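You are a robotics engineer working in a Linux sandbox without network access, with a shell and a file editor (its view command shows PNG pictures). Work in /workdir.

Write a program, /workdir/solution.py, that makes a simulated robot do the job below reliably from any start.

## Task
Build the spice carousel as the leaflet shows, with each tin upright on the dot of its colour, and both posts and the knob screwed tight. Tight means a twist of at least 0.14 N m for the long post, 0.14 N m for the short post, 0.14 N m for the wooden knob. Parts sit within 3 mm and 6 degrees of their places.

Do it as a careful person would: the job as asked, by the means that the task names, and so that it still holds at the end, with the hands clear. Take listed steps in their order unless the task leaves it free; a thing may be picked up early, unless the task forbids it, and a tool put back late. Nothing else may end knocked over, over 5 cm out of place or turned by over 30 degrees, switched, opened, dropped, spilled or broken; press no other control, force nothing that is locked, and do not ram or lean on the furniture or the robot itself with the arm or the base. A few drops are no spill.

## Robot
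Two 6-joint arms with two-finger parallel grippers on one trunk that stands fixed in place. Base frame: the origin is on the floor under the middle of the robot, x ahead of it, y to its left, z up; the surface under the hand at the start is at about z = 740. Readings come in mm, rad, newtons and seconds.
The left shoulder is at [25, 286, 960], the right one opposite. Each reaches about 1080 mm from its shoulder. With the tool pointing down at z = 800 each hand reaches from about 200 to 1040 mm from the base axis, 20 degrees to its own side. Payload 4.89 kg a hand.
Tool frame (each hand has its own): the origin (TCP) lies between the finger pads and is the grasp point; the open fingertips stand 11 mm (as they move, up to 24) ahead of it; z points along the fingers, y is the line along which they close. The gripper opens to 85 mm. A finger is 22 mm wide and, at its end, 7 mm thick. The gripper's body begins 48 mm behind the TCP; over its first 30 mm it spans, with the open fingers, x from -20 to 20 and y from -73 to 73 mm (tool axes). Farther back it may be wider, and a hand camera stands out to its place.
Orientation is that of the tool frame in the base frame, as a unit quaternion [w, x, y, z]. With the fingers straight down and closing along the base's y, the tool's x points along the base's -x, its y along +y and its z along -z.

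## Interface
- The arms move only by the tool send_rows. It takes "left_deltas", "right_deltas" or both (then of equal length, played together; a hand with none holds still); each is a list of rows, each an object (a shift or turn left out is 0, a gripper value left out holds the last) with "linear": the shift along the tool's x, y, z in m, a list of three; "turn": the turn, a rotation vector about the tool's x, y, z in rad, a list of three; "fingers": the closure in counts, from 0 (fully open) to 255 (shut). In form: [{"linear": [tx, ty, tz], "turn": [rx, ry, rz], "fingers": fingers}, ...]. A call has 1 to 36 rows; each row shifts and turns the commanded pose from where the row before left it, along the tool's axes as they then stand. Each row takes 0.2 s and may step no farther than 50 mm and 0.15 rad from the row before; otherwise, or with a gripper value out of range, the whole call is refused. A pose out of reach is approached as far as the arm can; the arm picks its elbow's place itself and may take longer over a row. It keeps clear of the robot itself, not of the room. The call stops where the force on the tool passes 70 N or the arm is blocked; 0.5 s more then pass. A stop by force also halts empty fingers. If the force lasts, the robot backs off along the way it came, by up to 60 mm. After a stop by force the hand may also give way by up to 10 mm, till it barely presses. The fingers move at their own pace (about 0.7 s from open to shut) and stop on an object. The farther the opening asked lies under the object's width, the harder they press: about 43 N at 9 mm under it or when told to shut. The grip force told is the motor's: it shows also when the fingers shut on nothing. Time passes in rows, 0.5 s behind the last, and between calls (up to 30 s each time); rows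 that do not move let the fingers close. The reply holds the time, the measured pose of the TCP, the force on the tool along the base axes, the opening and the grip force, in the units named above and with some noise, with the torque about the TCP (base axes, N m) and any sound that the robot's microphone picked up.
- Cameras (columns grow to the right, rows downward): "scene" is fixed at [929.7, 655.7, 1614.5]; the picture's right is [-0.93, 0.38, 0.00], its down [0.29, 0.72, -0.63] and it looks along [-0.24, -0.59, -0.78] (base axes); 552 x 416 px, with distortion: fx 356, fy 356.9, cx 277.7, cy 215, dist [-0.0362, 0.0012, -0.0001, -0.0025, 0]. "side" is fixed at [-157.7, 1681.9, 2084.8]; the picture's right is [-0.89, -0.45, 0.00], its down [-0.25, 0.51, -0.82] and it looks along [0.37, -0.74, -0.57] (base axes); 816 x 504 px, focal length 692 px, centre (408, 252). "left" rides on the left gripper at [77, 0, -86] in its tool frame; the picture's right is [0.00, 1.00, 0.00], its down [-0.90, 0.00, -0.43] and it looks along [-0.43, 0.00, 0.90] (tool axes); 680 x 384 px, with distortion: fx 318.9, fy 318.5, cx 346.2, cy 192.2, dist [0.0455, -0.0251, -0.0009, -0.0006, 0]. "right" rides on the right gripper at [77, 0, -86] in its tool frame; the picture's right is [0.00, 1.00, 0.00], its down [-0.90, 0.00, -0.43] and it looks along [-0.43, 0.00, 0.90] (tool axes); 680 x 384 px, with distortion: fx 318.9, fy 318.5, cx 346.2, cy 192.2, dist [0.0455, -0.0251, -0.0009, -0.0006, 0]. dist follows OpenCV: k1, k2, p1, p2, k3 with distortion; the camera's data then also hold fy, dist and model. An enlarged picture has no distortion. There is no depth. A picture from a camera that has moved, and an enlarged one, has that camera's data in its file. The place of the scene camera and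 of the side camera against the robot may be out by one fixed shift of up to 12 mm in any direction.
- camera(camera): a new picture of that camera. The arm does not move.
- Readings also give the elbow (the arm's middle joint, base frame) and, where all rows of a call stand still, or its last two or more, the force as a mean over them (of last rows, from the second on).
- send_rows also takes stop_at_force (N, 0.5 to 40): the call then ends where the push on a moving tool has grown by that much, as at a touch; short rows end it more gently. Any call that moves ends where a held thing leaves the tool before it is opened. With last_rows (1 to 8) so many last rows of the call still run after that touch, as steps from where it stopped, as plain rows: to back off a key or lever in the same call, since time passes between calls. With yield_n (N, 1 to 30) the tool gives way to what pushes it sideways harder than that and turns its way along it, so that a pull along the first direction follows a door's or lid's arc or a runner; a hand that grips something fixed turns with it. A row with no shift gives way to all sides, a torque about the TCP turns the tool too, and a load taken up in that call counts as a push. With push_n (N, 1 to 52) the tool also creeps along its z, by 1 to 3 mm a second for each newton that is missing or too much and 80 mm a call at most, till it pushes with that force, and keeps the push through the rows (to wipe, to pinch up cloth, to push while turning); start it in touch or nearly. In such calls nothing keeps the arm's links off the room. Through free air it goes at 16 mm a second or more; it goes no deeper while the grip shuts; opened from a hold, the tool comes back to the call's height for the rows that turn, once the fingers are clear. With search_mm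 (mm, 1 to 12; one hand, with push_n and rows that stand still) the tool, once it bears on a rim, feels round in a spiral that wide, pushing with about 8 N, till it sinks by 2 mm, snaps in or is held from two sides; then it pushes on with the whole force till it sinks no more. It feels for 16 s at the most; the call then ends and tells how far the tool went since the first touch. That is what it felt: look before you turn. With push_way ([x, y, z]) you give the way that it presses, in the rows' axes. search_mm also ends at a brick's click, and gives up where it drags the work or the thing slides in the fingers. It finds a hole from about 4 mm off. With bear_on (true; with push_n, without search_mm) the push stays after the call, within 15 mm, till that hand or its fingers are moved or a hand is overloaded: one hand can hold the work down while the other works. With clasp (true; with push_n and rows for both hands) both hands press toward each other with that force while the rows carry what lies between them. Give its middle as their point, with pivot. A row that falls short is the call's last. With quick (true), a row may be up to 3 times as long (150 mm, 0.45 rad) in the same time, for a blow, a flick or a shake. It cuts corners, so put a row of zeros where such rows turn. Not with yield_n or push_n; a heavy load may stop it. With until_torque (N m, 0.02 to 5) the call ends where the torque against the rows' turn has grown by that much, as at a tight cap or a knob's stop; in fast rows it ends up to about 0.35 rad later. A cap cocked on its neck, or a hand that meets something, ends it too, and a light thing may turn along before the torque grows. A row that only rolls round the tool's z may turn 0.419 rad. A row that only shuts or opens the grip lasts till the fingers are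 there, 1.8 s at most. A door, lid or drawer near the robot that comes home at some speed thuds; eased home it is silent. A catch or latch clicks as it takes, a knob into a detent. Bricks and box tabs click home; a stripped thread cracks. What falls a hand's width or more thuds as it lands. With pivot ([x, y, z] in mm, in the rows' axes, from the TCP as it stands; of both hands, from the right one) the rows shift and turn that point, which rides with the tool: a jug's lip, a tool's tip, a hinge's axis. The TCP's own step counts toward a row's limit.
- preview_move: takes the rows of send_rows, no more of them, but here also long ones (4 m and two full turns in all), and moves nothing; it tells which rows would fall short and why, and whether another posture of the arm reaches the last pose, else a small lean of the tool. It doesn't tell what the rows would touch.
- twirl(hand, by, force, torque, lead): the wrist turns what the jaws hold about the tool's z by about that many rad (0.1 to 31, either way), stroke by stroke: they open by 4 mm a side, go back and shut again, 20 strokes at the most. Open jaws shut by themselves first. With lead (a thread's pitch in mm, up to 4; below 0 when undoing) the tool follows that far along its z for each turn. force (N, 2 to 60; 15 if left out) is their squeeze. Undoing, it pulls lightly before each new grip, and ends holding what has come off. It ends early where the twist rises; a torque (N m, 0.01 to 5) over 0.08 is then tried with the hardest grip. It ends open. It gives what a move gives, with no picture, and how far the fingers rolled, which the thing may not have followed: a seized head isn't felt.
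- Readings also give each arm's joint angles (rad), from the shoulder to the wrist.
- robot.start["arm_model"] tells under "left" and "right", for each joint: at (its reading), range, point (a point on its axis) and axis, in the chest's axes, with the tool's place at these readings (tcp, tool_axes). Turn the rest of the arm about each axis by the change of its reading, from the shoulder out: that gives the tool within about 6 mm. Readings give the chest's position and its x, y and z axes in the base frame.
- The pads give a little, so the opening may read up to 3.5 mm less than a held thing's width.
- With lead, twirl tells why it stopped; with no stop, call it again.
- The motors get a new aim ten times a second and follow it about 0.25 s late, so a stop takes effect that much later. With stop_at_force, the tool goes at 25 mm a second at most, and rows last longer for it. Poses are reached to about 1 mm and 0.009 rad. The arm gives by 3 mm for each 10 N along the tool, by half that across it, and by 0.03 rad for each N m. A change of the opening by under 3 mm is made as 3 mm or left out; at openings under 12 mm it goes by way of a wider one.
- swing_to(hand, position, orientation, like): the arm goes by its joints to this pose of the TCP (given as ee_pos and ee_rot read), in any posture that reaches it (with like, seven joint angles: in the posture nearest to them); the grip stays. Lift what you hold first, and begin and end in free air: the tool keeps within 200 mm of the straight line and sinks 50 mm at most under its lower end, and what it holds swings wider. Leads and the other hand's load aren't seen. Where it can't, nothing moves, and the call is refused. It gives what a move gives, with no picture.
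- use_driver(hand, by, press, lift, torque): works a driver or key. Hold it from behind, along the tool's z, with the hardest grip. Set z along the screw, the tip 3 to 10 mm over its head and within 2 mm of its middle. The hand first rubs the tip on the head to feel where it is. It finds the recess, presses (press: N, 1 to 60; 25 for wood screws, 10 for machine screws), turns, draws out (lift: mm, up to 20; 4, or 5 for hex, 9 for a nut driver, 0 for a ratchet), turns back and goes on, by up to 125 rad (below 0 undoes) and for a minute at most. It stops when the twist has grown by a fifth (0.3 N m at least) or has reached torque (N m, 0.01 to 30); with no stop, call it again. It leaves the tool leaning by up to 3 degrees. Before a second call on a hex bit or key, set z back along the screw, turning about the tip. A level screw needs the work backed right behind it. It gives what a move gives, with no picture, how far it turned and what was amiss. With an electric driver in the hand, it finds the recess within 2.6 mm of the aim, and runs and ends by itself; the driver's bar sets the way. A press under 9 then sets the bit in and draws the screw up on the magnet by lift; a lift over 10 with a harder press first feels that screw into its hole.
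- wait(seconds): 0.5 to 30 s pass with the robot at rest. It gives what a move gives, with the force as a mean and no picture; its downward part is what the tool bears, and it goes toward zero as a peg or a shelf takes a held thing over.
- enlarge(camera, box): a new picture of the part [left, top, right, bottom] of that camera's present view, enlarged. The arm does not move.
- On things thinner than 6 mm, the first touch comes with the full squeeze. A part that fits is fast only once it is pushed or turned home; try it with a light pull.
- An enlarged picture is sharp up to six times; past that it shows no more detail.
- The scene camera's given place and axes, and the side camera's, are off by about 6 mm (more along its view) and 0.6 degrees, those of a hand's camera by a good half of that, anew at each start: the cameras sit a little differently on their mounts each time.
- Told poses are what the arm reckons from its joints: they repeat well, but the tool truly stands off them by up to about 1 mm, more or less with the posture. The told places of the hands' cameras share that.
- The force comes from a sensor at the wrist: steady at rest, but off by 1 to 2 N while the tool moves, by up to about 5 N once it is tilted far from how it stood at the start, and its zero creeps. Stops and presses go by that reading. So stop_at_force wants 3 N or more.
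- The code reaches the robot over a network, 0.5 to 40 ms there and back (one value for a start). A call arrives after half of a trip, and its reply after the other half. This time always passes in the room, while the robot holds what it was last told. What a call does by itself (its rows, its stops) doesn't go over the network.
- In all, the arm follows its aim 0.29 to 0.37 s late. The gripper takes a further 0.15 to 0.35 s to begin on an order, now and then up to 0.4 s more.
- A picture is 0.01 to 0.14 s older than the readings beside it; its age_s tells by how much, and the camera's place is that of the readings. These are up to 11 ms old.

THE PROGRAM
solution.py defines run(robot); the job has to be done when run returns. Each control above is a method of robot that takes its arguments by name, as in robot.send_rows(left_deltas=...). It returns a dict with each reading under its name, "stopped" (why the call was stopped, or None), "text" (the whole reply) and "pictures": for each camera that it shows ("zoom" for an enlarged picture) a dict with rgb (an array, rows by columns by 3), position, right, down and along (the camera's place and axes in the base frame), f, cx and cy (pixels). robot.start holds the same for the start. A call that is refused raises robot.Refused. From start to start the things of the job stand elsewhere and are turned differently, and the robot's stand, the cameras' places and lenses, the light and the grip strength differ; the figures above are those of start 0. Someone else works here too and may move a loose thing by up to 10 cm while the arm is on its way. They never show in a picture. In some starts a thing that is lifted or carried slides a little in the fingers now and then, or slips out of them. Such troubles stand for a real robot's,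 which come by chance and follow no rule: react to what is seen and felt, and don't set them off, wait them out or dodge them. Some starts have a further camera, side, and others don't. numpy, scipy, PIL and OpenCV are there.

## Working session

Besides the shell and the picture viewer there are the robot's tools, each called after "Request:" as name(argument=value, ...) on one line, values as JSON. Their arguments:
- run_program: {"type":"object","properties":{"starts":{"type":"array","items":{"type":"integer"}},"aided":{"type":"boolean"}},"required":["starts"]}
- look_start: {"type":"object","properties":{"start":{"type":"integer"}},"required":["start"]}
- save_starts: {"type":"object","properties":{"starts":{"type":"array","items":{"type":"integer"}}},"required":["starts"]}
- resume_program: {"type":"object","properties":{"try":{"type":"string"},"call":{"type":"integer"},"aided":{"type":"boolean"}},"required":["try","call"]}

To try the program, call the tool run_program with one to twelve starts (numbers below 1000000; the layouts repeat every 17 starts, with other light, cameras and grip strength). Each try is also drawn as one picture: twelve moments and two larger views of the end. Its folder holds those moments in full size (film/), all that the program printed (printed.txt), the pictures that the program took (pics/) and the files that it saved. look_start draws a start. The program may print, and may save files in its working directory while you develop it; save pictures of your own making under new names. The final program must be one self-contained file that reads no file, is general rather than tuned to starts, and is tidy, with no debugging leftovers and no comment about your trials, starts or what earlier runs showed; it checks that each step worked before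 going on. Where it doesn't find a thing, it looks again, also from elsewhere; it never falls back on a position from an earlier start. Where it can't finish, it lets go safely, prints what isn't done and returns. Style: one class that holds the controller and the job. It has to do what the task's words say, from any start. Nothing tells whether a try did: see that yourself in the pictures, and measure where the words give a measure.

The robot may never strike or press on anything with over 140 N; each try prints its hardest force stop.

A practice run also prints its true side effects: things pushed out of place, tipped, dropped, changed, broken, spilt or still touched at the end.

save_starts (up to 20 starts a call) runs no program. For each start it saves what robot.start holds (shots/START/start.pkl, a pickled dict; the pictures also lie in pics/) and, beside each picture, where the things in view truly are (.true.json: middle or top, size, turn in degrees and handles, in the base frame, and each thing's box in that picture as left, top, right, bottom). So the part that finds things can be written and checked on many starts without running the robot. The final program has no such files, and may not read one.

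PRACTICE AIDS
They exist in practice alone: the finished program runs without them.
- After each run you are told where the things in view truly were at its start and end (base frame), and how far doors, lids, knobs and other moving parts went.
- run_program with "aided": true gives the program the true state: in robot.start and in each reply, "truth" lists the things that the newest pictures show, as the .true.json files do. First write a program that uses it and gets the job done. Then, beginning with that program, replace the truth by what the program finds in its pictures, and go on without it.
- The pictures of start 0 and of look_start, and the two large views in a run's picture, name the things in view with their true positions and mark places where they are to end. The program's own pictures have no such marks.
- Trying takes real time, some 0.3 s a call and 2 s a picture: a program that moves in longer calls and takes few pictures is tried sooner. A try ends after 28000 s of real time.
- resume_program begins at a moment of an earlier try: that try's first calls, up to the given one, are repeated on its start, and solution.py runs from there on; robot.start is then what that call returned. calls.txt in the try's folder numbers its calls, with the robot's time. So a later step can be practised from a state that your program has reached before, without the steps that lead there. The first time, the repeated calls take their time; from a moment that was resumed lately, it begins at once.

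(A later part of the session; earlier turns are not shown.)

```bash
cd /workdir && cat src/m_move.py src/n_see.py
```

```text
class Trouble(Exception):
    """A step did not work out. Its arguments: why, and any parts that have to be looked for anew."""


class Carousel:
    """The controller and the job."""

    def __init__(self, robot):
        self.robot, self.now = robot, dict(robot.start)
        chest = np.array(self.now['chest position'])
        self.arms = {hand: arm_geometry(self.now['arm_model'][hand], chest) for hand in HANDS}
        self.mounts = {hand: np.zeros(6) for hand in HANDS}
        self.offsets = {hand: np.eye(4) for hand in HANDS}
        self.lenses = {hand: make_view(self.now['pictures'][hand], self.tool(hand), 85, self.mounts[hand]) for hand in HANDS}
        self.level = 740.0
        self.fixtures, self.parts, self.built = [], [], []
        self.tours = self.setbacks = 0
        self.load = None
        self.busy = None

    def note(self, what, **data):
        pass

    # Moving

    def call(self, control, **arguments):
        self.now.update(getattr(self.robot, control)(**arguments))
        return self.now

    def tool(self, hand):
        """The pose of the point between the fingers."""
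        w, *xyz = self.now[hand + '_ee_rot']
        return frame(Rotation.from_quat([*xyz, w]).as_matrix(), self.now[hand + '_ee_pos']) @ self.offsets[hand]

    def width(self, hand):
        return self.now[hand + '_width']

    def send(self, hand, poses, still=0, **options):
        """Plays tool poses as rows and tells why that was stopped, if it was."""
        poses = np.concatenate([poses, np.repeat(poses[-1:], still, axis=0)])
        for chunk in np.array_split(poses, (len(poses) - 1) // 36 + 1):
            told = np.concatenate([[self.tool(hand)], chunk]) @ np.linalg.inv(self.offsets[hand])
            steps = np.linalg.inv(told[:-1]) @ told[1:]
            rows = [{'linear': (step[:3, 3] / 1000).tolist(), 'turn': rotvec(step[:3, :3]).tolist()} for step in steps]
            if self.call('send_rows', **{hand + '_deltas': rows}, **options)['stopped']:
                return self.now['stopped']

    def set_fingers(self, hand, width):
        counts = int(np.clip(round(255 * (1 - width / 85)), 0, 255))
        self.call('send_rows', **{hand + '_deltas': [{'fingers': counts}, {}, {}]})

    def settle(self, hand, goal):
        """Takes out what is left between the tool and its goal."""
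        for _ in range(3):
            miss = np.linalg.inv(self.tool(hand)) @ goal
            if np.linalg.norm(miss[:3, 3]) < 0.25 and np.linalg.norm(rotvec(miss[:3, :3])) < 0.003:
                return
            self.send(hand, leg(self.arms[hand], self.tool(hand), goal, 10), still=2)

    def clearance(self, hand, tools, balls, rows):
        """For each tool pose: the room between spheres on the tool (or the arm) and anything else; -inf out of reach."""
        pose = posture(self.arms[hand], tools)
        room = np.full(len(tools), -np.inf)
        for chunk in np.array_split(np.flatnonzero(pose.reached), len(tools) // 16 + 1):
            if len(chunk):
                points, links = apply(tools[chunk], balls[:, :3]), pose.links[chunk]
                near = np.minimum(thing_distance(self.fixtures, rows, points),
                                  ground_distance(self.fixtures, self.level, points) * 3) - balls[:, 3]
                far = np.minimum(thing_distance(self.fixtures, rows, links), links[..., 2] - self.level - BOARD_HEIGHT)
                room[chunk] = np.minimum(near.min(1), np.where(far < 80, far - 66, 80).min(1))
        return room

    def body(self, hand):
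        """Spheres round the hand and what it holds."""
        balls = hand_spheres(self.width(hand), fingertip(self.width(hand)))
        if self.load:
            held = spheres(self.load.part)
            balls = np.vstack([balls, np.column_stack([apply(self.load.pose, held[:, :3]), held[:, 3]])])
        return balls

    def obstacles(self, *skipped):
        return drums(part for part in self.parts if not any(part is other for other in (*skipped, self.load and self.load.part)))

    def raised(self, hand, pose, height):
        """The pose lifted to a height at least, and drawn in as far as the arm needs for that."""
        arm = self.arms[hand]
        inward = unit((arm.base - pose[:3, 3]) * [1, 1, 0])
        poses = shifted(pose, max(height - pose[2, 3], 0) * Z + np.arange(0, 300, 5)[:, None] * inward)
        return poses[np.argmax(posture(arm, poses).spare > 0)]

    def route(self, hand, goal):
        """The lowest clear way to a pose: up, across and down."""
        arm, start, balls, rows = self.arms[hand], self.tool(hand), self.body(hand), self.obstacles()
        step = 28 if self.load else 40
        at_ends = np.minimum(self.clearance(hand, np.array([start, goal]), balls, rows) - 1, 8)
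        far = np.linalg.norm((goal - start)[:2, 3]) > 70
        for height in np.arange(min(start[2, 3], goal[2, 3]), self.level + 520, 25):
            up, over = self.raised(hand, start, height), self.raised(hand, goal, height)
            legs = [leg(arm, a, b, size) for a, b, size in ((start, up, 20), (up, over, step), (over, goal, 20))]
            if far and apply(legs[1], balls[:, :3])[..., 2].min() < self.level + 95:
                continue
            needs = (at_ends[0], 20 if far else min(at_ends), at_ends[1])
            if all(self.clearance(hand, legs[i], balls, rows).min() > needs[i] for i in (1, 0, 2)):
                return np.concatenate([poses for poses in legs if len(poses) > 1 or poses is legs[1] or poses is legs[2]])
        raise Trouble(f'the {hand} hand has no clear way')

    def travel(self, hand, goal):
        """Brings a hand to a pose, after the other one has made room."""
        if self.busy not in (None, hand):
            self.park(self.busy)
        self.busy = hand
        stopped = self.send(hand, self.route(hand, goal), still=2)
        if stopped:
            raise Trouble(f'the {hand} hand was stopped on its way: {stopped}')

    def park(self, hand):
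        """Draws a hand back to its own side, from where its camera watches the carousel."""
        base = self.arms[hand].base
        pose = frame(DOWN, [base[0] + 340, base[1] * 1.3, self.level + 420])
        if self.built:
            ray = middle(self.built[0]) - pose[:3, 3] - 70 * Z
            pose = self.eye_pose(hand, middle(self.built[0]), np.arctan2(ray[1], ray[0]), angle(ray, -Z), np.linalg.norm(ray))
        self.travel(hand, pose)
        self.busy = None

    # Looking

    def picture(self, hand, target=None, radius=None):
        """A view from the hand's camera: the whole picture, or enlarged to a ball round a target."""
        lens, tool = self.lenses[hand], self.tool(hand)
        box = [0, 0, *lens.size]
        if target is not None:
            pixel, depth = project(lens, apply(lens.tool @ np.linalg.inv(tool), target))
            half = np.minimum(max(lens.f * radius / depth, lens.size[1] / 10) * lens.size / lens.size[1], lens.size / 2)
            pixel = np.clip(pixel, half, lens.size - half)
            box = [*np.ceil(pixel - half), *np.floor(pixel + half)]
        picture = self.robot.enlarge(camera=hand, box=[int(side) for side in box])['pictures']['zoom']
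        return make_view(picture, tool, self.width(hand), self.mounts[hand])

    def eye_pose(self, hand, target, azimuth, zenith, distance):
        """The tool pose from which the camera looks at a target, toward an azimuth and so far off the vertical."""
        lens = np.linalg.inv(self.lenses[hand].tool) @ self.lenses[hand].told
        rot = turn(azimuth * Z) @ turn((angle(lens[:3, 2], Z) - zenith) * Y) @ DOWN
        return frame(rot, target - rot @ (lens[:3, 3] + distance * lens[:3, 2]))

    def look(self, hand, target, azimuth, zenith, distance):
        """A list with the view of a target, as near to the one asked (angles in degrees) as the arm can take it."""
        offset = target - self.arms[hand].base
        azimuth, ahead = np.radians(azimuth), np.arctan2(offset[1], offset[0])
        poses = np.array([self.eye_pose(hand, target, azimuth + share * (ahead - azimuth), np.radians(zenith + 28 * share),
                                        distance * (1 + share / 5)) for share in np.linspace(0, 1, 11)])
        clear = self.clearance(hand, poses, self.body(hand), self.obstacles()) > 35
        if not clear.any():
            return []
        self.travel(hand, poses[np.argmax(clear)])
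        return [self.picture(hand)]

    def find_fixtures(self):
        """Finds the boards from high above, then the leaflet behind them."""
        views = []
        for reach in (660, 800):
            for hand in HANDS:
                views += self.look(hand, np.array([reach, self.arms[hand].base[1] * 0.7, self.level]), 0, reach / 8 - 68, 550)
            boards = find_boards(views, (200, 1250, -850, 850), self.level)
            if len(boards) == 2:
                break
        else:
            raise Trouble('the two boards are not in sight')
        for board in boards:
            search(board, views, variations(board, lattice(X, Y, (24, 24), 4), np.outer(np.radians([-2, 0, 2]), Z)), 3)
        fit(boards, views, (6, 4, 3), (9, 9, 0.1, 1e-4, 1e-4, 0.03))
        between = np.mean([apply(board.pose, SHAPES[board.kind].size[0] / 2 * X) for board in boards], 0)
        leaflet = Record(kind='leaflet', pose=frame(boards[0].pose[:3, :3], between))
        views = sum((self.look(hand, between + 120 * Z + side * 100 * Y, -side * 25, 48, 500)
                     for hand, side in (('left', 1), ('right', -1))), [])
        search(leaflet, views, variations(leaflet, lattice(X, Y, (100, 130), 5), np.outer(np.radians([-4, -2, 0, 2, 4]), Z)), 4)
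        fit([leaflet], views, (8, 5, 3), (9, 9, 0.1, 1e-4, 1e-4, 0.03))
        self.fixtures = boards + [leaflet]

    def tour(self):
        """Views of the table all round both boards; each tour takes them from other sides."""
        views, aside = [], (0, 35, -35)[self.tours % 3]
        self.tours += 1
        for hand, board in zip(HANDS, sorted(self.fixtures[:2], key=lambda board: board.pose[1, 3])):
            inward = -np.sign(self.arms[hand].base[1])
            for x, y, azimuth, zenith, distance in TOUR:
                views += self.look(hand, apply(board.pose, (x, inward * y, 0)), inward * azimuth + aside, zenith, distance)
        return views

    def find_table(self, views):
        """Calibrates the cameras on the boards, sets the leaflet right and finds the four edges of the table."""
        boards, leaflet = self.fixtures[:2], self.fixtures[2]
        self.calibrate(views, boards, (9, 6, 4, 3, 2, 2), (9, 9, 0.1, 1e-4, 1e-4, 0.03))
        search(leaflet, views, variations(leaflet, lattice(X, Y, (14, 14), 2), np.outer(np.radians(np.arange(-4, 5)), Z)), 1.5)
        fit([leaflet], views, (2, 1.5), (4, 4, 0.1, 1e-4, 1e-4, 0.02))
        between, edges = np.mean([board.pose[:3, 3] for board in boards], 0), []
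        for quarter, near in enumerate((240, 480, 220, 480)):
            edge = Record(kind='table edge', pose=frame(boards[0].pose[:3, :3] @ turn(quarter * np.pi / 2 * Z), between))
            shifts = np.outer(np.arange(near, near + 320, 2), edge.pose[:3, 0])
            search(edge, views, variations(edge, shifts, np.outer(np.radians(np.arange(-3, 4)), Z)), 2, self.fixtures)
            edges.append(edge)
        self.fixtures += edges

    def spots(self, step, margin):
        """A grid of points on the table and the boards, so far from the table's edges and the leaflet."""
        spots = np.mean([board.pose[:3, 3] for board in self.fixtures[:2]], 0) + lattice(X, Y, (550, 800), step)
        spots[:, 2] = ground_height(self.fixtures, spots)
        inside = np.min([(edge.pose[:3, 3] - spots) @ edge.pose[:3, 0] for edge in self.fixtures[3:]], 0)
        return spots[(inside > margin) & (thing_distance(self.fixtures[2:], drums([]), spots) > min(margin, 75))]

    def calibrate(self, views, things, spans, leeway):
        """Corrects each hand camera's mount so that its views agree about these things."""
        for hand in HANDS:
            own = [view for view in views if view.mount is self.mounts[hand]]
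            fit(things, own, spans, leeway, others=things, mount=self.mounts[hand])

    def find_fingers(self, views):
        """Measures where each hand's fingers are against its told tool point."""
        for hand in HANDS:
            shifts = []
            for view in views:
                if view.mount is self.mounts[hand]:
                    fingers, unmasked = Record(kind='fingers', pose=view.tool), Record(**{**vars(view), 'tool': np.eye(4)})
                    fit([fingers], [unmasked], (4, 3, 2, 1.5, 1, 0.7), (4, 4, 4, 1e-4, 1e-4, 1e-4))
                    shifts.append(apply(np.linalg.inv(view.tool), fingers.pose[:3, 3]))
            self.offsets[hand] = shifted(self.offsets[hand], np.clip(np.median(shifts, 0), -2.5, 2.5))

    def detect(self, kind, count, views, known):
        """The best few parts of a kind that the views show beside the known ones."""
        found = guesses(kind, views, self.spots(6, 3), known, self.fixtures, count + 4)
        found = [part for part in found if part.score > 0.7 * found[min(count, len(found)) - 1].score]
        for part in found:
            home_in(part, views, known, self.fixtures, (2.5, 2, 1.5, 1.2))
            part.score += likeness(kind, views, part.pose[None], 1.5, known + self.fixtures)[0]
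        kept = []
        for part in sorted(found, key=lambda part: -part.score):
            if all(overlap(part, other) < 4 for other in known + kept):
                kept.append(part)
        return [part for part in kept[:count] if part.score > 0.35]

    def survey(self):
        """Looks over the whole table: finds the carousel as far as it is built, and each part that is not where it was."""
        if not self.fixtures:
            self.find_fixtures()
        views, first = self.tour(), len(self.fixtures) == 3
        if first:
            self.find_table(views)
        mates = sorted((part for part in self.built if not is_round(part.kind)), key=lambda part: -girth(part.kind)) or self.built[:1]
        for mate in mates:
            self.find_mate(mate, views, 130 if mate is mates[0] else 0)
            self.measure_mate(mate, views, (3, 2, 1.2))
            mate.seen_by = None
        known = self.built + [part for part in self.parts if part not in self.built and self.has_stayed(part, views)]
        for kind, count in STOCK.items():
            missing = count - sum(part.kind == kind for part in known)
            found = self.detect(kind, missing, views, known) if missing else []
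            if first and kind == 'tin':
                self.calibrate(views, known + found, (2, 1.5, 1.2, 1), (2, 2, 1, 0.02, 0.02, 0.05))
                self.find_fingers(views)
            for part, name in zip(found, tin_names(found, views, known) if kind == 'tin' else [kind] * count):
                part.name, part.seen_by = name, None
                if not is_round(kind):
                    match_dots(part, [], views)
            self.note('found', kind=kind, found=found)
            known += found
        self.parts = known
        for part in known:
            if abs(part.pose[2, 2]) > 0.998:
                part.pose = levelled(part)
            if part.kind == 'foot' and not self.built:
                part.mate, part.sure = None, True
                self.built.append(part)
        if not self.built:
            raise Trouble('the foot is not in sight')

    def has_stayed(self, part, views):
        """Whether the views show a loose part where it was."""
        others, part.seen_by = [other for other in self.parts if other is not part], None
        fit([part], views, (2.5, 2, 1.5, 1.2), (2, 2, 1, 0.03, 0.03, 0.03), others=others)
        if part.kind == 'tin' and colour_gap(tin_shade(part, views, others), part.name) > 0.4:
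            return False
        self.note('stayed', name=part.name, score=round(agreement([part], views, others, 1.2), 2))
        return agreement([part], views, others, 1.2) > 0.35

    def viewpoints(self, hand, part):
        """Two tool poses from which the camera sees much of a part, and from well apart."""
        distance = 150 + girth(part.kind) + length(part.kind) / 3
        poses = np.array([self.eye_pose(hand, middle(part), azimuth, zenith, distance + extra) for azimuth, zenith, extra
                          in product(np.arange(12) * np.pi / 6, np.radians((26, 42, 55)), (0, 70))])
        poses = poses[self.clearance(hand, poses, self.body(hand), self.obstacles()) > 22]
        if len(poses) < 2:
            raise Trouble(f'the {hand} hand cannot look at the {part.kind}')
        lens = np.linalg.inv(self.lenses[hand].tool) @ self.lenses[hand].told
        eyes, worth = apply(poses, lens[:3, 3]), []
        for pose, eye in zip(poses, eyes):
            probes = outline(part, eye)[2]
            probes = probes[~drums_hide(drums([part]), probes, eye)]
            worth.append(1 - drums_hide(self.obstacles(part), probes, eye).mean() - np.linalg.norm(eye - middle(part)) / 700
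                         - 0.3 * angle(pose[:3, 2], -Z))
        rolls = posture(self.arms[hand], np.concatenate([poses, [self.tool(hand)]])).roll
        rays = eyes - middle(part)
        pairs = (np.add.outer(worth, worth) + 1.5 * np.minimum(angle(rays[:, None], rays), 0.75)
                 - 0.04 * (np.abs(np.subtract.outer(rolls[:-1], rolls[:-1])) + np.abs(rolls[:-1] - rolls[-1])[:, None]))
        return poses[list(np.unravel_index(pairs.argmax(), pairs.shape))]

    def close_views(self, hand, part):
        """Whole and enlarged views of a part from two sides."""
        if self.width(hand) < 80:
            self.set_fingers(hand, 85)
        whole, near = [], []
        for pose in self.viewpoints(hand, part):
            self.travel(hand, pose)
            whole.append(self.picture(hand))
            near.append(self.picture(hand, middle(part), extent(part.kind)))
            near[-1].white = whole[-1].white
        return whole, near

    def inspect(self, hand, part):
        """Measures a loose part from close by, and makes sure that its neighbours are where they were."""
        whole, near = self.close_views(hand, part)
        others = [other for other in self.parts if other is not part]
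        spans = (2, 1.5, 1, 0.7, 0.5)
        spots = self.spots(5, 3)
        spots = spots[np.linalg.norm((spots - middle(part))[:, :2], axis=1) < 25]
        tries = [Record(kind=part.kind, pose=part.pose)]
        fit(tries, near, (3, *spans), (3, 3, 2, 0.05, 0.05, 0.05), others=others)
        tries[0].score = agreement(tries, near, others, spans[-1])
        if part.kind in ROLLING and (part.pose[2, 2] < 0.8 or tries[0].score < 0.4):
            for guess in guesses(part.kind, near, spots, others, self.fixtures, 2):
                home_in(guess, near, others, self.fixtures, spans)
                tries.append(guess)
        best = max(tries, key=lambda attempt: attempt.score)
        self.note('inspect', part=part, best=best, near=near, whole=whole, others=others)
        if best.score < 0.25 or part.kind == 'tin' and colour_gap(tin_shade(best, near, others), part.name) > 0.5:
            raise Trouble(f'the {title(part.name)} is not where it was seen', part)
        part.pose, part.seen_by = best.pose, hand
        if part.kind == 'tin' and lid_lead(part, near, others) < (-0.5 if abs(part.pose[2, 2]) > 0.8 else 0):
            part.pose = reversed_part(part).pose
        if abs(part.pose[2, 2]) > 0.999:
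            part.pose = levelled(part)
        for other in others:
            if other.kind not in SCREWED and other not in self.built and np.linalg.norm(middle(other) - middle(part)) < 160:
                if sum(len(edges_of(other, view, self.parts).points) for view in whole) > 80:
                    if agreement([other], whole, self.parts, 2.5) < 0.25:
                        raise Trouble(f'the {title(other.name)} has been moved', other)

    def group(self, mate):
        """A carrier or the foot, and the round parts that are known to sit on it."""
        return [mate] + [part for part in self.built if part.mate is mate and part.sure and is_round(part.kind)]

    def find_mate(self, mate, views, reach):
        """Finds roughly how far the foot or a carrier has been shifted, within a reach, and how far it has turned."""
        count, loose = len(pockets(mate.kind)), [part for part in self.parts if part not in self.built] * (reach < 20)
        tins = [part for part in self.built if part.mate is mate and part.kind == 'tin']
        turns = np.arange(-np.pi / count, np.pi / count, 0.06 if reach > 20 else 0.03) if count else [0]
        moves = variations(mate, lattice(X, Y, (reach, reach), 5 if reach > 20 else 3), np.outer(turns, Z)) @ np.linalg.inv(mate.pose)
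        scores = sum(likeness(part.kind, views, moves @ part.pose, 2.5, loose) * (3 if part is mate else 1) for part in [mate, *tins])
        before = mate.pose
        carry([mate, *tins], moves[np.argmax(scores)])
        carry([part for part in self.built if part not in [mate, *tins]], frame(np.eye(3), (mate.pose - before)[:3, 3]))
        if count:
            match_dots(mate, tins, views)

    def measure_mate(self, mate, views, spans, leeway=3):
        """Measures the foot or a carrier, moves all that is built along with it, and tells how well the views agree."""
        group, before = self.group(mate), mate.pose
        fit(group, views, spans, (leeway, leeway, leeway / 2, 1e-4, 1e-4, leeway / 60), others=self.parts, joined=True)
        carry([part for part in self.built if part not in group], frame(np.eye(3), (mate.pose - before)[:3, 3]))
        return agreement(group, views, self.parts, spans[-1])
```

```bash
cd /workdir && cat src/o_plan.py src/p_job.py
```

```text
    # Planning

    def best_spin(self, hand, pose, grip, lift, gaps, rows):
        """The best tool pose and opening for a grip turned about the axis of a part that rests at this pose."""
        if abs(pose[2, 2]) < 0.999:
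            side = unit(np.cross(Z, pose[:3, 2]))
            pose = frame(np.column_stack([np.cross(side, pose[:3, 2]), side, pose[:3, 2]]), pose[:3, 3])
        tools = pose @ frame(turn(np.outer(np.arange(40) * np.pi / 20, Z)), 0 * Z) @ grip.pose
        tools = tools[(tools[:, 2, 2] < -0.2) & (np.abs(tools[:, 2, 1]) < 0.35)]
        paths = shifted(tools[:, None], np.outer(np.linspace(0, lift, int(lift / 14) + 2), Z))
        arm = posture(self.arms[hand], paths)
        reached = np.all(arm.reached & (np.abs(arm.roll) < ROLL_LIMIT - 0.2), axis=1)
        tools, paths, best = tools[reached], paths[reached], Record(cost=np.inf)
        if not len(tools):
            return best
        strain = (0.15 * np.abs(arm.roll[reached, 0]) + np.clip(1 - arm.spare[reached].min(1) / 25, 0, 1)
                  + 1.5 * angle(tools[:, :3, 2], -Z) ** 2 + 5 * np.abs(tools[:, 2, 1]))
        for opening in np.unique(np.minimum(grip.width + np.array(gaps), 85)):
            balls = hand_spheres(opening, fingertip(grip.width))
            room = self.clearance(hand, paths.reshape(-1, 4, 4), balls, rows).reshape(len(tools), -1).min(1)
            costs = np.where(room > 1.5, strain + 12 / np.clip(room, 1, 25) + 12 / (opening - grip.width), np.inf)
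            if costs.min() < best.cost:
                best = Record(cost=costs.min(), tool=tools[costs.argmin()], opening=opening, room=room[costs.argmin()])
        return best

    def taking(self, hand, part, grip):
        """How a hand takes a part where it rests."""
        rows = drums([part])
        rows = np.vstack([self.obstacles(part), rows[(rows[:, 7] > 25) | (rows[:, 7] < 7)]])
        return self.best_spin(hand, part.pose, grip, 35, (18, 11, 6), rows)

    def leaving(self, hand, part, grip, goal, lift):
        """How a hand sets a part down at a goal and lets go."""
        return self.best_spin(hand, goal, grip, lift, (7,) if part.kind == 'small carrier' else (14, 8), self.obstacles(part))

    def rests(self, part, finishers):
        """Free level spots near a part from which one of the given hands can take it straight from above."""
        radius, spots = girth(part.kind), self.spots(20, girth(part.kind) + 60)
        around = ground_height(self.fixtures, spots[:, None] + circle(0, radius + 12, 12)[0])
        room = thing_distance(self.fixtures, self.obstacles(part), spots + 12 * Z) - radius
        foot = next(other for other in self.parts if other.kind == 'foot')
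        free = np.all(np.abs(around - spots[:, 2:]) < 1, axis=1) & (np.linalg.norm((spots - middle(foot))[:, :2], axis=1) > radius + 150)
        tools = frame(DOWN, spots + (length(part.kind) + 150) * Z)
        free &= np.any([posture(self.arms[hand], tools).spare > 15 for hand in finishers], axis=0) & (room > 25)
        costs = np.linalg.norm((spots - middle(part))[:, :2], axis=1) / 400 + np.clip(60 - room, 0, None) / 15
        chosen = []
        for index in sorted(np.flatnonzero(free), key=costs.__getitem__):
            if len(chosen) < 8 and all(np.linalg.norm(spots[index] - other) > 70 for _, other in chosen):
                chosen.append((costs[index], spots[index]))
        return chosen

    def plan(self, part, seat):
        """The next move of a part: to its seat if a hand can do that, else upright to a free spot, else laid down there."""
        hold, options = HOLDS[part.kind], grips(part.kind)
        lift = hold.entry + 14
        ease = {hand: min(grip.cost + self.leaving(hand, part, grip, seat, lift).cost for grip in options if grip.lean <= hold.lean)
                for hand in HANDS}
        if np.isinf(min(ease.values())):
            raise Trouble(f'no hand can bring the {title(part.name)} to its place')
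        rests = self.rests(part, [hand for hand in HANDS if ease[hand] < min(ease.values()) + 1.5])
        best = Record(cost=np.inf)
        for grip, hand in product(options, HANDS):
            if grip.cost + 3 > best.cost:
                break
            take = self.taking(hand, part, grip)
            goals = [(0, seat, lift)] if grip.lean <= hold.lean else []
            goals += [(5 + cost, frame(np.eye(3), spot), 30) for cost, spot in rests]
            for (cost, spot), aside in product(rests[:3] if grip.lean > 30 else (), (0, -0.8, 0.8)):
                toward = self.arms[hand].base - spot
                pose = shifted(lying(part.kind, np.arctan2(toward[1], toward[0]) + aside), spot)
                goals.append((14 + cost + abs(aside), rested(part.kind, pose[None], self.fixtures)[0], 30))
            for extra, goal, height in goals:
                cost = grip.cost + take.cost + extra + 0.5 * (hand != part.seen_by)
                if cost + 1.3 < best.cost:
                    cost += self.leaving(hand, part, grip, goal, height).cost
                    if cost < best.cost:
                        best = Record(cost=cost, hand=hand, take=take, goal=goal, direct=goal is seat, lift=height, grip=grip)
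        if np.isinf(best.cost):
            raise Trouble(f'no hand can take the {title(part.name)} where it is')
        return best

    # Handling

    def glide(self, hand, goal, step, **options):
        """Moves a tool in a straight line and tells why that was stopped, if it was."""
        return self.send(hand, leg(self.arms[hand], self.tool(hand), goal, step), still=2, **options)

    def rise(self, hand, by):
        """Lifts a hand straight up, unless something holds it back."""
        tool = self.tool(hand)
        return self.glide(hand, self.raised(hand, tool, tool[2, 3] + by), 5, stop_at_force=25)

    def grasps(self, hand, width):
        return abs(self.width(hand) + 1.5 - width) < 3.5

    def reach_for(self, hand, part, take):
        """Brings the open fingers down round a part, after a last look at it."""
        self.set_fingers(hand, take.opening)
        self.travel(hand, shifted(take.tool, 35 * Z))
        view = self.picture(hand, middle(part), extent(part.kind))
        self.note('hover', part=part, views=[view])
        if agreement([part], [view], self.parts, 1.5) < 0.3:
            raise Trouble(f'the {title(part.name)} has been moved', part)
        if self.glide(hand, take.tool, 3, stop_at_force=5):
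            raise Trouble(f'the fingers met something at the {title(part.name)}', part)
        self.settle(hand, take.tool)

    def pick(self, part, move):
        """Takes a part and lifts it clear."""
        hand, width = move.hand, move.grip.width
        self.reach_for(hand, part, move.take)
        self.set_fingers(hand, width - SQUEEZE)
        self.note('closed', hand=hand)
        part.seen_by = None
        if not self.grasps(hand, width):
            self.set_fingers(hand, move.take.opening)
            raise Trouble(f'the fingers did not close on the {title(part.name)}', part)
        self.load = Record(part=part, hand=hand, width=width, pose=centred(part.kind, np.linalg.inv(self.tool(hand)) @ part.pose))
        self.rise(hand, 35)
        self.measure_load()

    def measure_load(self):
        """Measures how the part sits in the fingers."""
        load = self.load
        hand, part, tool = load.hand, load.part, self.tool(load.hand)
        part.pose = tool @ load.pose
        if not self.grasps(hand, load.width):
            raise Trouble(f'the {title(part.name)} has slipped out of the fingers')
        view = self.picture(hand, middle(part), extent(part.kind))
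        x, y, z = tool[:3, :3].T
        tries = [Record(kind=part.kind, pose=part.pose), Record(kind=part.kind, pose=part.pose)]
        search(tries[1], [view], variations(part, lattice(x, z, (12, 12), 1.5), np.outer(np.arange(-6, 7) * 0.05, y)), 1)
        for attempt in tries:
            fit([attempt], [view], (2, 1.5, 1, 0.7, 0.5), (2, 0.4, 2, 0.004, 0.05, 0.004 if is_round(part.kind) else 0.05), tool[:3, :3])
            attempt.score = agreement([attempt], [view], (), 0.5)
        best = tries[tries[1].score > tries[0].score + 0.05]
        self.note('load', part=part, tries=tries, views=[view], tool=tool)
        part.pose, load.pose = best.pose, np.linalg.inv(tool) @ best.pose

    def way_down(self, goal, lift):
        """How the held part is set down at a goal."""
        load = self.load
        return self.leaving(load.hand, load.part, Record(pose=np.linalg.inv(load.pose), width=load.width), goal, lift)

    def carry_over(self, goal, lift):
        """Carries the held part over a goal; gives the tool pose that sets it there and the opening that lets it go."""
        load, way = self.load, self.way_down(goal, lift)
        if np.isinf(way.cost):
            raise Trouble(f'the {title(load.part.name)} cannot be set down as it is held')
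        self.travel(load.hand, shifted(way.tool, lift * Z))
        aim = way.tool @ load.pose
        self.measure_load()
        return aim @ np.linalg.inv(load.pose), way.opening

    def let_go(self, opening, lift):
        """Opens the fingers and lifts the hand off the part."""
        load, self.load = self.load, None
        load.part.pose = self.tool(load.hand) @ load.pose
        self.set_fingers(load.hand, opening)
        self.rise(load.hand, lift)

    def set_down(self, goal):
        """Sets the held part down on the table or a board."""
        hand = self.load.hand
        tool, opening = self.carry_over(goal, 30)
        if self.glide(hand, shifted(tool, 7 * Z), 3, stop_at_force=5):
            raise Trouble(f'there is something under the {title(self.load.part.name)}')
        self.glide(hand, shifted(tool, -6 * Z), 1, stop_at_force=4)
        self.note('down', hand=hand, tool=tool)
        self.let_go(opening, 35)

    def recheck(self, mate):
        """Makes sure that the mate has stayed. A carrier blocks its own hand's view, so the other hand watches for it."""
        hand, poses, before = self.load.hand, [part.pose for part in self.built], mate.pose
        own = is_round(self.load.part.kind)
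        view = self.picture(hand) if own else self.picture(HANDS[1 - HANDS.index(hand)], middle(mate), extent(mate.kind))
        score = self.measure_mate(mate, [view], *(((2, 1.5, 1, 0.7), 1) if own else ((4, 3, 2, 1.5), 2)))
        self.note('mate', part=mate, before=before, score=score, views=[view])
        if score < 0.35 or np.linalg.norm((mate.pose - before)[:2, 3]) > 6:
            raise Trouble(f'the {mate.kind} has been moved')
        for part, pose in zip(self.built, [] if own else poses):
            part.pose = pose

    def insert(self, tool, depth):
        """Lowers the held part till the tool is within a depth of its goal and the part bears on its seat."""
        hand = self.load.hand
        for _ in range(4):
            stopped = self.glide(hand, shifted(tool, -5 * Z), 1.5, stop_at_force=7)
            self.note('insert', hand=hand, tool=tool)
            if not stopped or not self.grasps(hand, self.load.width):
                raise Trouble(f'the {title(self.load.part.name)} found nothing to rest on')
            if self.tool(hand)[2, 3] - tool[2, 3] < depth:
                return
            self.send(hand, self.tool(hand)[None], still=4, push_n=10, search_mm=4, push_way=(-self.tool(hand)[2, :3]).tolist())
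            self.note('search', hand=hand, tool=tool)
            tool = shifted(tool, (self.tool(hand) - tool)[:3, 3] * [1, 1, 0])
        raise Trouble(f'the {title(self.load.part.name)} does not go home')

    def twirl(self, hand):
        """Runs what is between the fingers down its thread."""
        left = 2 * np.pi * (THREAD.turns + 0.75)
        for _ in range(3):
            left -= self.call('twirl', hand=hand, by=left, lead=THREAD.pitch, force=15, torque=0.06)['fingers rolled']
            self.note('twirl', rolled=self.now['fingers rolled'], why=self.now['stopped'], f=self.now[hand + '_ft_force'])
            if self.now['stopped'] or left < 0.5:
                return

    def fit_part(self, mate, height):
        """Brings the held part to its seat."""
        hand, part = self.load.hand, self.load.part
        seat, lift = seat_of(part.name, mate, height), HOLDS[part.kind].entry + 14
        tool, opening = self.carry_over(seat, lift)
        self.recheck(mate)
        tool = shifted(tool, (seat_of(part.name, mate, height) - seat)[:3, 3])
        self.glide(hand, shifted(tool, (lift - 8) * Z), 4)
        self.settle(hand, shifted(tool, (lift - 8) * Z))
        self.insert(tool, 2.5 + THREAD.pitch * THREAD.turns * (part.kind in SCREWED))
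        if part.kind in SCREWED:
            self.twirl(hand)
        self.let_go(opening, lift)
        part.pose, part.mate, part.seen_by, part.sure = levelled(part), mate, hand, False
        self.built.append(part)

    def wrench(self, hand):
        """The force on a tool at rest, and the torque about the vertical."""
        readings = [dict(self.call('wait', seconds=0.5)) for _ in range(2)]
        return np.mean([[*now[hand + '_mean force'], now[hand + '_torque'][2]] for now in readings], 0)

    def tighten(self, part):
        """Turns a screwed part in small steps, giving way to side forces, till its twist is well over what is asked."""
        hand, grip = part.seen_by, next(grip for grip in grips(part.kind) if np.isfinite(self.taking(part.seen_by, part, grip).cost))
        take = self.taking(hand, part, grip)
        self.reach_for(hand, part, take)
        for _ in range(3):
            zero, felt = self.wrench(hand), []
            self.set_fingers(hand, grip.width - SQUEEZE)
            while len(felt) < 22 and (len(felt) < 2 or min(felt[-2][3], felt[-1][3]) < THREAD.aim):
                felt.append(self.wrench(hand) - zero)
                tool = self.tool(hand)
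                turned = about(frame(np.eye(3), tool[:3, 3]), -0.04 * (felt[-1][3] < THREAD.aim)) @ tool
                self.send(hand, shifted(turned, 0.08 * felt[-1][:3])[None], still=1)
            self.note('twists', t=np.round(felt, 2)[:, 3], force=np.linalg.norm(np.array(felt)[:, :3], axis=1).round(1))
            tight = np.mean(felt[-2:], 0)[3] > THREAD.tight + 0.04
            if not tight:
                self.twirl(hand)
            self.set_fingers(hand, take.opening)
            if tight:
                return self.rise(hand, 35)
            self.glide(hand, take.tool, 10)
        raise Trouble(f'the {part.name} does not come tight')

    # The job

    def check_mate(self, hand, mate):
        """Measures the foot or a carrier from close by."""
        near = self.close_views(hand, mate)[1]
        before = mate.pose
        self.find_mate(mate, near, 9)
        score = self.measure_mate(mate, near, (3, 2, 1.5, 1, 0.7, 0.5))
        self.note('mate', part=mate, before=before, score=score, views=near)
        if score < 0.35:
            raise Trouble(f'the {mate.kind} is not where it was')
        mate.seen_by = hand
        return near

    def verify(self, part, height):
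        """Makes sure that a part sits in its place."""
        hand = part.seen_by
        near = self.check_mate(hand, part.mate) if is_round(part.kind) else self.close_views(hand, part)[1]
        seat, before = seat_of(part.name, part.mate, height), part.pose
        fit([part], near, (3, 2, 1.5, 1, 0.7, 0.5), (2, 2, 3, 0.01, 0.01, 0.05), others=self.parts)
        score, off = agreement([part], near, self.parts, 0.7), (part.pose - seat)[:3, 3]
        self.note('verify', part=part, before=before, score=score, seat=seat, views=near)
        if score < 0.3 or np.hypot(*off[:2]) > 3 or abs(off[2]) > 6 or angle(part.pose[:3, 2], Z) > 0.07:
            self.built.remove(part)
            raise Trouble(f'the {title(part.name)} does not sit in its place', part)
        part.pose, part.sure = levelled(part), True

    def bring(self, name, mate, height):
        """Brings a part to its seat, by way of free spots if need be."""
        loose = [part for part in self.parts if part.name == name and part not in self.built]
        if not loose:
            raise Trouble(f'the {title(name)} is not in sight')
        part = min(loose, key=lambda part: np.linalg.norm(middle(part) - middle(mate)))
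        for _ in range(10):
            move = self.plan(part, seat_of(name, mate, height))
            self.note('plan', part=part, move=move)
            if move.direct and mate.seen_by != move.hand:
                self.check_mate(move.hand, mate)
            if part.seen_by != move.hand:
                self.inspect(move.hand, part)
                continue
            self.pick(part, move)
            if move.direct:
                return self.fit_part(mate, height)
            self.set_down(move.goal)
        raise Trouble(f'the {title(name)} could not be brought to its place')

    def do_step(self, number):
        """Does what is left of one of the leaflet's steps."""
        name, mate, height = STEPS[number]
        if len(self.built) < number + 2:
            self.bring(name, next(part for part in self.built if part.name == mate), height)
        self.verify(self.built[-1], height)
        if name in SCREWED:
            self.tighten(self.built[-1])

    def free_hands(self):
        """Sets down what a hand still holds, and lifts the hand clear."""
        load = self.load
        if load and not self.grasps(load.hand, load.width):
            self.parts.remove(load.part)
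            self.load = load = None
        if self.busy:
            self.rise(self.busy, 70)
        if load:
            self.measure_load()
            goals = [frame(np.eye(3), spot) for _, spot in self.rests(load.part, [load.hand])]
            goals = [goal for goal in goals if np.isfinite(self.way_down(goal, 30).cost)]
            if not goals:
                raise Trouble(f'there is no free spot for the {title(load.part.name)}')
            self.set_down(goals[self.setbacks % 2 % len(goals)])

    def persist(self, number):
        """Does a step; after trouble it frees the hands, finds everything anew and tries again."""
        for attempt in range(7):
            try:
                if attempt or not self.built:
                    self.free_hands()
                    self.survey()
                return self.do_step(number)
            except Trouble as trouble:
                why, *lost = trouble.args
                self.note('trouble', why=why)
                self.setbacks += 1
                self.parts = [part for part in self.parts if part in self.built or part not in lost]
        raise Trouble(why)
```

```bash
cd /workdir && grep -v -E "stayed|load|hover|closed|found" runs/019_start0/log.txt | cut -c1-170 | tail -75; cat dev.py | head -80
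```

```text
[786 1651s] plan ring left (0, 6, 1) direct cost 3.9 open 62 room 10.4
[800 1680s]  mate large carrier [ 0.28  0.04 -0.06] yaw 0.2 score 0.61 at [688.69   2.51 769.11]
[806 1695s]  insert [0.22 0.13 0.36] F [-0.7, 1.1, 0.5] T [-0.12, 0.05, -0.07] w 43.8 stopped in row 18 (left hand): the force on the tool changed by as much as was asked
[815 1710s]  mate large carrier [0.05 0.08 0.01] yaw 0.0 score 0.51 at [688.74   2.59 769.12]
[815 1710s]  verify ring moved [-0.5  0.   0.5] 0.2deg off seat [ 0.72  0.01 -0.17] tilt 0.2 score 0.77
[815 1710s] saved 11
[815 1710s] plan small carrier left (0, 18, -2) direct cost 11.0 open 36 room 2.5
[821 1721s]  inspect small carrier [-0.1  0.1 -0.7] 0.1deg score 0.77 at [688.08 238.13 760.61] az 1.000
[821 1721s] plan small carrier left (0, 18, -2) direct cost 10.5 open 36 room 2.5
[834 1744s]  mate large carrier [-0.39  1.9  -0.52] yaw 0.3 score 0.73 at [688.35   4.49 768.6 ]
[840 1758s]  insert [ 0.16 -0.52 -0.15] F [-0.2, -0.4, 0.4] T [0.02, 0.01, -0.04] w 30.1 stopped in row 17 (left hand): the force on the tool changed by as much as was as
[849 1773s]  verify small carrier moved [-0.1 -0.1  0.2] 0.0deg off seat [ 0.26 -0.28 -0.36] tilt 0.0 score 0.84
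[849 1773s] saved 12
[849 1773s] plan short post right (72, 35, 3) [ 829.25 -497.07  740.01] cost 14.4 open 42 room 12.5
[856 1794s]  inspect short post [0.  0.2 0.4] 0.1deg score 0.68 at [ 896.05 -304.    760.7 ] az 0.000
[856 1794s] plan short post right (72, 35, 3) [ 829.25 -497.07  740.01] cost 13.9 open 42 room 12.3
[871 1835s]  down [-0.04  0.06 -0.14] F [-1.7, -2.8, -4.4] T [0.77, -0.12, -0.35] w 24.1 stopped in row 13 (right hand): the force on the tool changed by as much as was a
[873 1840s] plan short post right (0, 45, 10) direct cost 3.3 open 42 room 16.9
[880 1855s]  mate small carrier [0.91 1.32 0.68] yaw 0.1 score 0.78 at [689.9    3.63 891.14]
[886 1865s]  inspect short post [ 0.3  1.2 -0.3] 0.8deg score 0.57 at [ 829.46 -495.73  775.76] az 1.000
[886 1865s] plan short post right (0, 45, 10) direct cost 2.7 open 42 room 17.1
[900 1891s]  mate small carrier [-0.16  0.33 -0.13] yaw -0.0 score 0.78 at [689.74   3.96 891.01]
[905 1899s]  insert [0.15 0.36 8.47] F [0.9, -0.6, -1.0] T [0.09, 0.1, 0.0] w 23.4 stopped in row 12 (right hand): the force on the tool changed by as much as was asked; 
[906 1906s]  search [-0.55 -0.24  2.36] F [2.3, 0.6, 0.4] T [0.05, 0.19, 0.03] w 23.4 stopped in row 5 (right hand): it sank and bears again, or is held from two sides; t
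[907 1907s]  insert [ 0.   -0.    2.36] F [2.1, 0.2, 1.1] T [0.06, 0.2, 0.04] w 23.4 stopped in row 5 (right hand): the force on the tool changed by as much as was asked;
[908 1976s] twirl {'rolled': 18.326, 'why': None, 'f': [0.5, -0.3, -0.8]}
[909 1996s] twirl {'rolled': 0.017, 'why': 'the twist at the wrist rose to the torque asked for', 'f': [0.7, -0.6, 0.3]}
[918 2010s]  mate small carrier [-0.01 -0.1  -0.22] yaw 0.0 score 0.81 at [689.72   3.87 890.79]
[918 2010s]  verify short post moved [-0.5 -0.8  0.9] 0.3deg off seat [ 0.06 -0.19 -1.28] tilt 0.3 score 0.72
[967 2067s] twists {'t': array([-0.02,  0.12,  0.12,  0.14,  0.14,  0.2 ,  0.2 ,  0.21,  0.2 ,  0.22,  0.2 ,  0.38,  0.34]), 'force': array([1.3, 0.7, 1.1, 0.7, 1.4, 2.1,
[969 2072s] saved 13
[969 2072s] plan beige right (0, 55, 13) direct cost 3.1 open 62 room 27.5
[976 2086s]  inspect beige [-0.2 -0.  -0.1] 0.2deg score 0.66 at [ 750.44 -414.    783.36] az 1.000
[976 2086s] plan beige right (0, 55, 13) direct cost 2.6 open 62 room 27.3
[990 2117s]  mate small carrier [0.26 0.47 0.19] yaw -0.3 score 0.67 at [689.98   4.33 890.97]
[994 2126s]  insert [ 0.47  0.05 -0.52] F [0.2, -0.9, 1.0] T [0.03, -0.01, 0.03] w 44.1 stopped in row 21 (right hand): the force on the tool changed by as much as was as
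[1003 2141s]  mate small carrier [-0.13 -0.18 -0.13] yaw 0.2 score 0.57 at [689.85   4.15 890.85]
[1003 2141s]  verify beige moved [ 0.3 -3.3  1.5] 0.7deg off seat [ 0.39  2.91 -2.04] tilt 0.7 score 0.65
[1003 2141s] saved 14
[1003 2141s] plan grey right (0, 55, 13) direct cost 3.3 open 62 room 26.0
[1009 2152s]  inspect grey [-0.1  0.2  0.2] 0.5deg score 0.58 at [ 731.48 -242.83  783.64] az 1.000
[1009 2152s] plan grey right (0, 55, 13) direct cost 2.8 open 62 room 26.0
[1023 2177s]  mate small carrier [-0.3  -0.02  0.46] yaw -0.0 score 0.57 at [689.55   4.13 891.31]
[1028 2188s]  insert [-0.12 -0.04 -0.82] F [0.5, -0.9, -0.3] T [0.1, 0.06, 0.02] w 44.4 stopped in row 21 (right hand): the force on the tool changed by as much as was as
[1037 2202s]  mate small carrier [0.32 0.01 0.01] yaw -2.1 score 0.53 at [689.87   4.14 891.32]
[1037 2202s]  verify grey moved [-1.7 -2.   1.5] 0.8deg off seat [ 0.67  3.28 -2.35] tilt 0.8 score 0.71
[1037 2202s] trouble {'why': 'the grey tin does not sit in its place'}
[1075 2285s] plan grey right (72, 45, 8) [ 669.25 -457.07  740.01] cost 14.9 open 62 room 6.6
[1082 2317s]  inspect grey [14.4 23.7 24.4] 151.4deg score 0.22 at [ 680.94 -425.05  783.49] az -0.414
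[1082 2317s] trouble {'why': 'the grey tin is not where it was seen'}
[1120 2398s] plan grey right (-72, 55, 8) [ 789.25 -457.07  740.01] cost 17.0 open 55 room 5.5
[1127 2431s]  inspect grey [17.4 26.9 22. ] 19.3deg score 0.22 at [ 816.98 -422.91  779.87] az -0.282
[1127 2431s] trouble {'why': 'the grey tin is not where it was seen'}
[1165 2512s] plan grey right ('ends', 7) [ 824.2  -458.84  761.91] cost 21.3 open 85 room 18.2
[1172 2546s]  inspect grey [-4.2 25.  28.6] 28.5deg score 0.22 at [ 790.85 -425.56  784.24] az -0.401
[1172 2546s] trouble {'why': 'the grey tin is not where it was seen'}
[1210 2626s] plan grey right (72, 45, 8) [ 669.25 -457.07  740.01] cost 14.8 open 62 room 6.8
[1217 2660s]  inspect grey [19.7 25.2 22.5] 153.2deg score 0.22 at [ 689.65 -423.54  781.62] az -0.390
[1217 2660s] trouble {'why': 'the grey tin is not where it was seen'}
[1255 2740s] plan grey right (-90, 35, 8) [ 815.51 -453.93  761.91] cost 22.1 open 62 room 12.9
[1262 2775s]  inspect grey [16.  25.2 24.6] 27.1deg score 0.28 at [ 845.78 -424.42  782.85] az -0.393
[1262 2775s] plan grey right (-90, 35, 13) [ 815.51 -453.93  761.91] cost 20.6 open 62 room 15.8
[1265 2783s] trouble {'why': 'the grey tin has been moved'}
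[1303 2862s] plan grey left (-72, 55, 13) [869.25 442.93 749.01] cost 14.1 open 62 room 16.0
[1309 2890s]  inspect grey [ 1.5 -1.9 -1.7] 1.1deg score 0.13 at [876.61 459.57 767.38] az 0.051
[1309 2890s] trouble {'why': 'the grey tin is not where it was seen'}
[1309 2890s] Traceback (most recent call last):
  File "solution.py", line 1626, in run
    c.persist(i); c.save(str(i + 1))
    ~~~~~~~~~^^^
  File "solution.py", line 1561, in persist
    raise Trouble(why)
<run_path>.Trouble: the grey tin is not where it was seen

[1309 2890s] done 2185.456995487213 251.190182015
import json,cv2,numpy as np,glob,os
from PIL import Image
def load_src(files=None):
    g={}
    open('/workdir/_all.py','w').write(''.join(open(f).read() for f in sorted(glob.glob('/workdir/src/[a-y]_*.py'))))
    exec(compile(open('/workdir/_all.py').read(),'/workdir/_all.py','exec'),g)
    return g
G=load_src(); globals().update({k:v for k,v in G.items() if not k.startswith('__')})
np.set_printoptions(precision=2,suppress=True,linewidth=160)
def loadview(f,mount=None,width=85.):
    f=f.replace('.png','')
    d=json.load(open(f+'.json')); d['rgb']=np.array(Image.open(f+'.png').convert('RGB'))
    if 'dist' in d:
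        K=np.array([[d['f'],0,d['cx']-.5],[0,d['fy'],d['cy']-.5],[0,0,1]]); K2=K.copy(); K2[1,1]=d['f']
        d['rgb']=cv2.undistort(d['rgb'],K,np.array(d['dist']),None,K2)
    Rc=np.column_stack([d['right'],d['down'],d['along']])
    s,c=0.431,0.9024
    M=np.column_stack([[0,1,0],[-c,0,-s],[-s,0,c]])
    Rt=Rc@M.T
    return make_view(d,frame(Rt,np.array(d['position'])-Rt@[77.5,0,-85.5]),width,np.zeros(6) if mount is None else mount)
def P(kind,base,axis=(0,0,1),yaw=0,**k):
    return Record(kind=kind,name=kind,pose=frame(swing(Z,unit(np.array(axis,float)))@turn(yaw*Z),base),**k)
def draw(view,parts,others=(),sc=1,col=(0,255,0)):
    im=view.rgb[:,:,::-1].astype(np.uint8).copy()
    if sc!=1: im=cv2.resize(im,None,fx=sc,fy=sc,interpolation=cv2.INTER_CUBIC)
    for p in parts:
        e=edges_of(p,view,others)
        for u in e.pixels: cv2.circle(im,tuple(int(x) for x in ((u+.5)*sc-.5)*8),8,col,-1,cv2.LINE_AA,3)
    return im
def grid(ims,cols,out='/workdir/m1.png'):
    H=max(i.shape[0] for i in ims);W=max(i.shape[1] for i in ims)
    ims=[cv2.copyMakeBorder(i,0,H-i.shape[0],0,W-i.shape[1],0) for i in ims]
    while len(ims)%cols: ims.append(ims[0]*0)
    cv2.imwrite(out,np.vstack([np.hstack(ims[i:i+cols]) for i in range(0,len(ims),cols)]))
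def ground(view,uv,z):
    c=camera(view); d=c[:3,:3]@np.append((np.array(uv,float)-view.centre)/view.f,1)
    return c[:3,3]+d*(z-c[2,3])/d[2]
def plane(view,o,ex,ey,xs,ys):
    pts=np.array(o)+xs[None,:,None]*ex+ys[:,None,None]*ey
    return sample(view.rgb,project(view,pts)[0])[:,:,::-1].astype(np.uint8).copy()
import pickle
OFF={0:(0,0),1:(-50,200),2:(50,100),3:(-100,150),4:(-150,150),5:(0,50),6:(-100,0),7:(0,100),8:(-150,0),9:(-50,150),10:(-50,100),11:(-50,150),12:(-100,50),13:(-150,100),14:(-50,150),15:(50,200),16:(-100,50)}
def unpack(ds,mounts):
    return [make_view(dict(rgb=d['rgb'],right=d['told'][:3,0],down=d['told'][:3,1],along=d['told'][:3,2],position=d['told'][:3,3],f=d['f'],cx=d['centre'][0]+.5,cy=d['centre'][1]+.5),d['tool'],d['width'],mounts[d['hand']]) for d in ds]
def loadsurvey(f):
    d=pickle.load(open(f,'rb')); m={h:np.zeros(6) for h in HANDS}
    return Record(mounts=m,leaf=unpack(d['leaf'],m),views=unpack(d['views'],m),fixtures=[Record(kind=k,pose=p) for k,p in d['fixtures']])
def loadnote(f,mounts=None):
    d=pickle.load(open(f,'rb')); mounts=mounts or d['mounts']
    def conv(o):
        if isinstance(o,dict) and 'rgb' in o:
            v=unpack([o],mounts)[0]; v.white=o['white']; return v
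        if isinstance(o,dict) and 'pose' in o: return Record(**o)
        if isinstance(o,list): return [conv(x) for x in o]
        return o
    return Record(**{k:conv(v) for k,v in d.items()})
```

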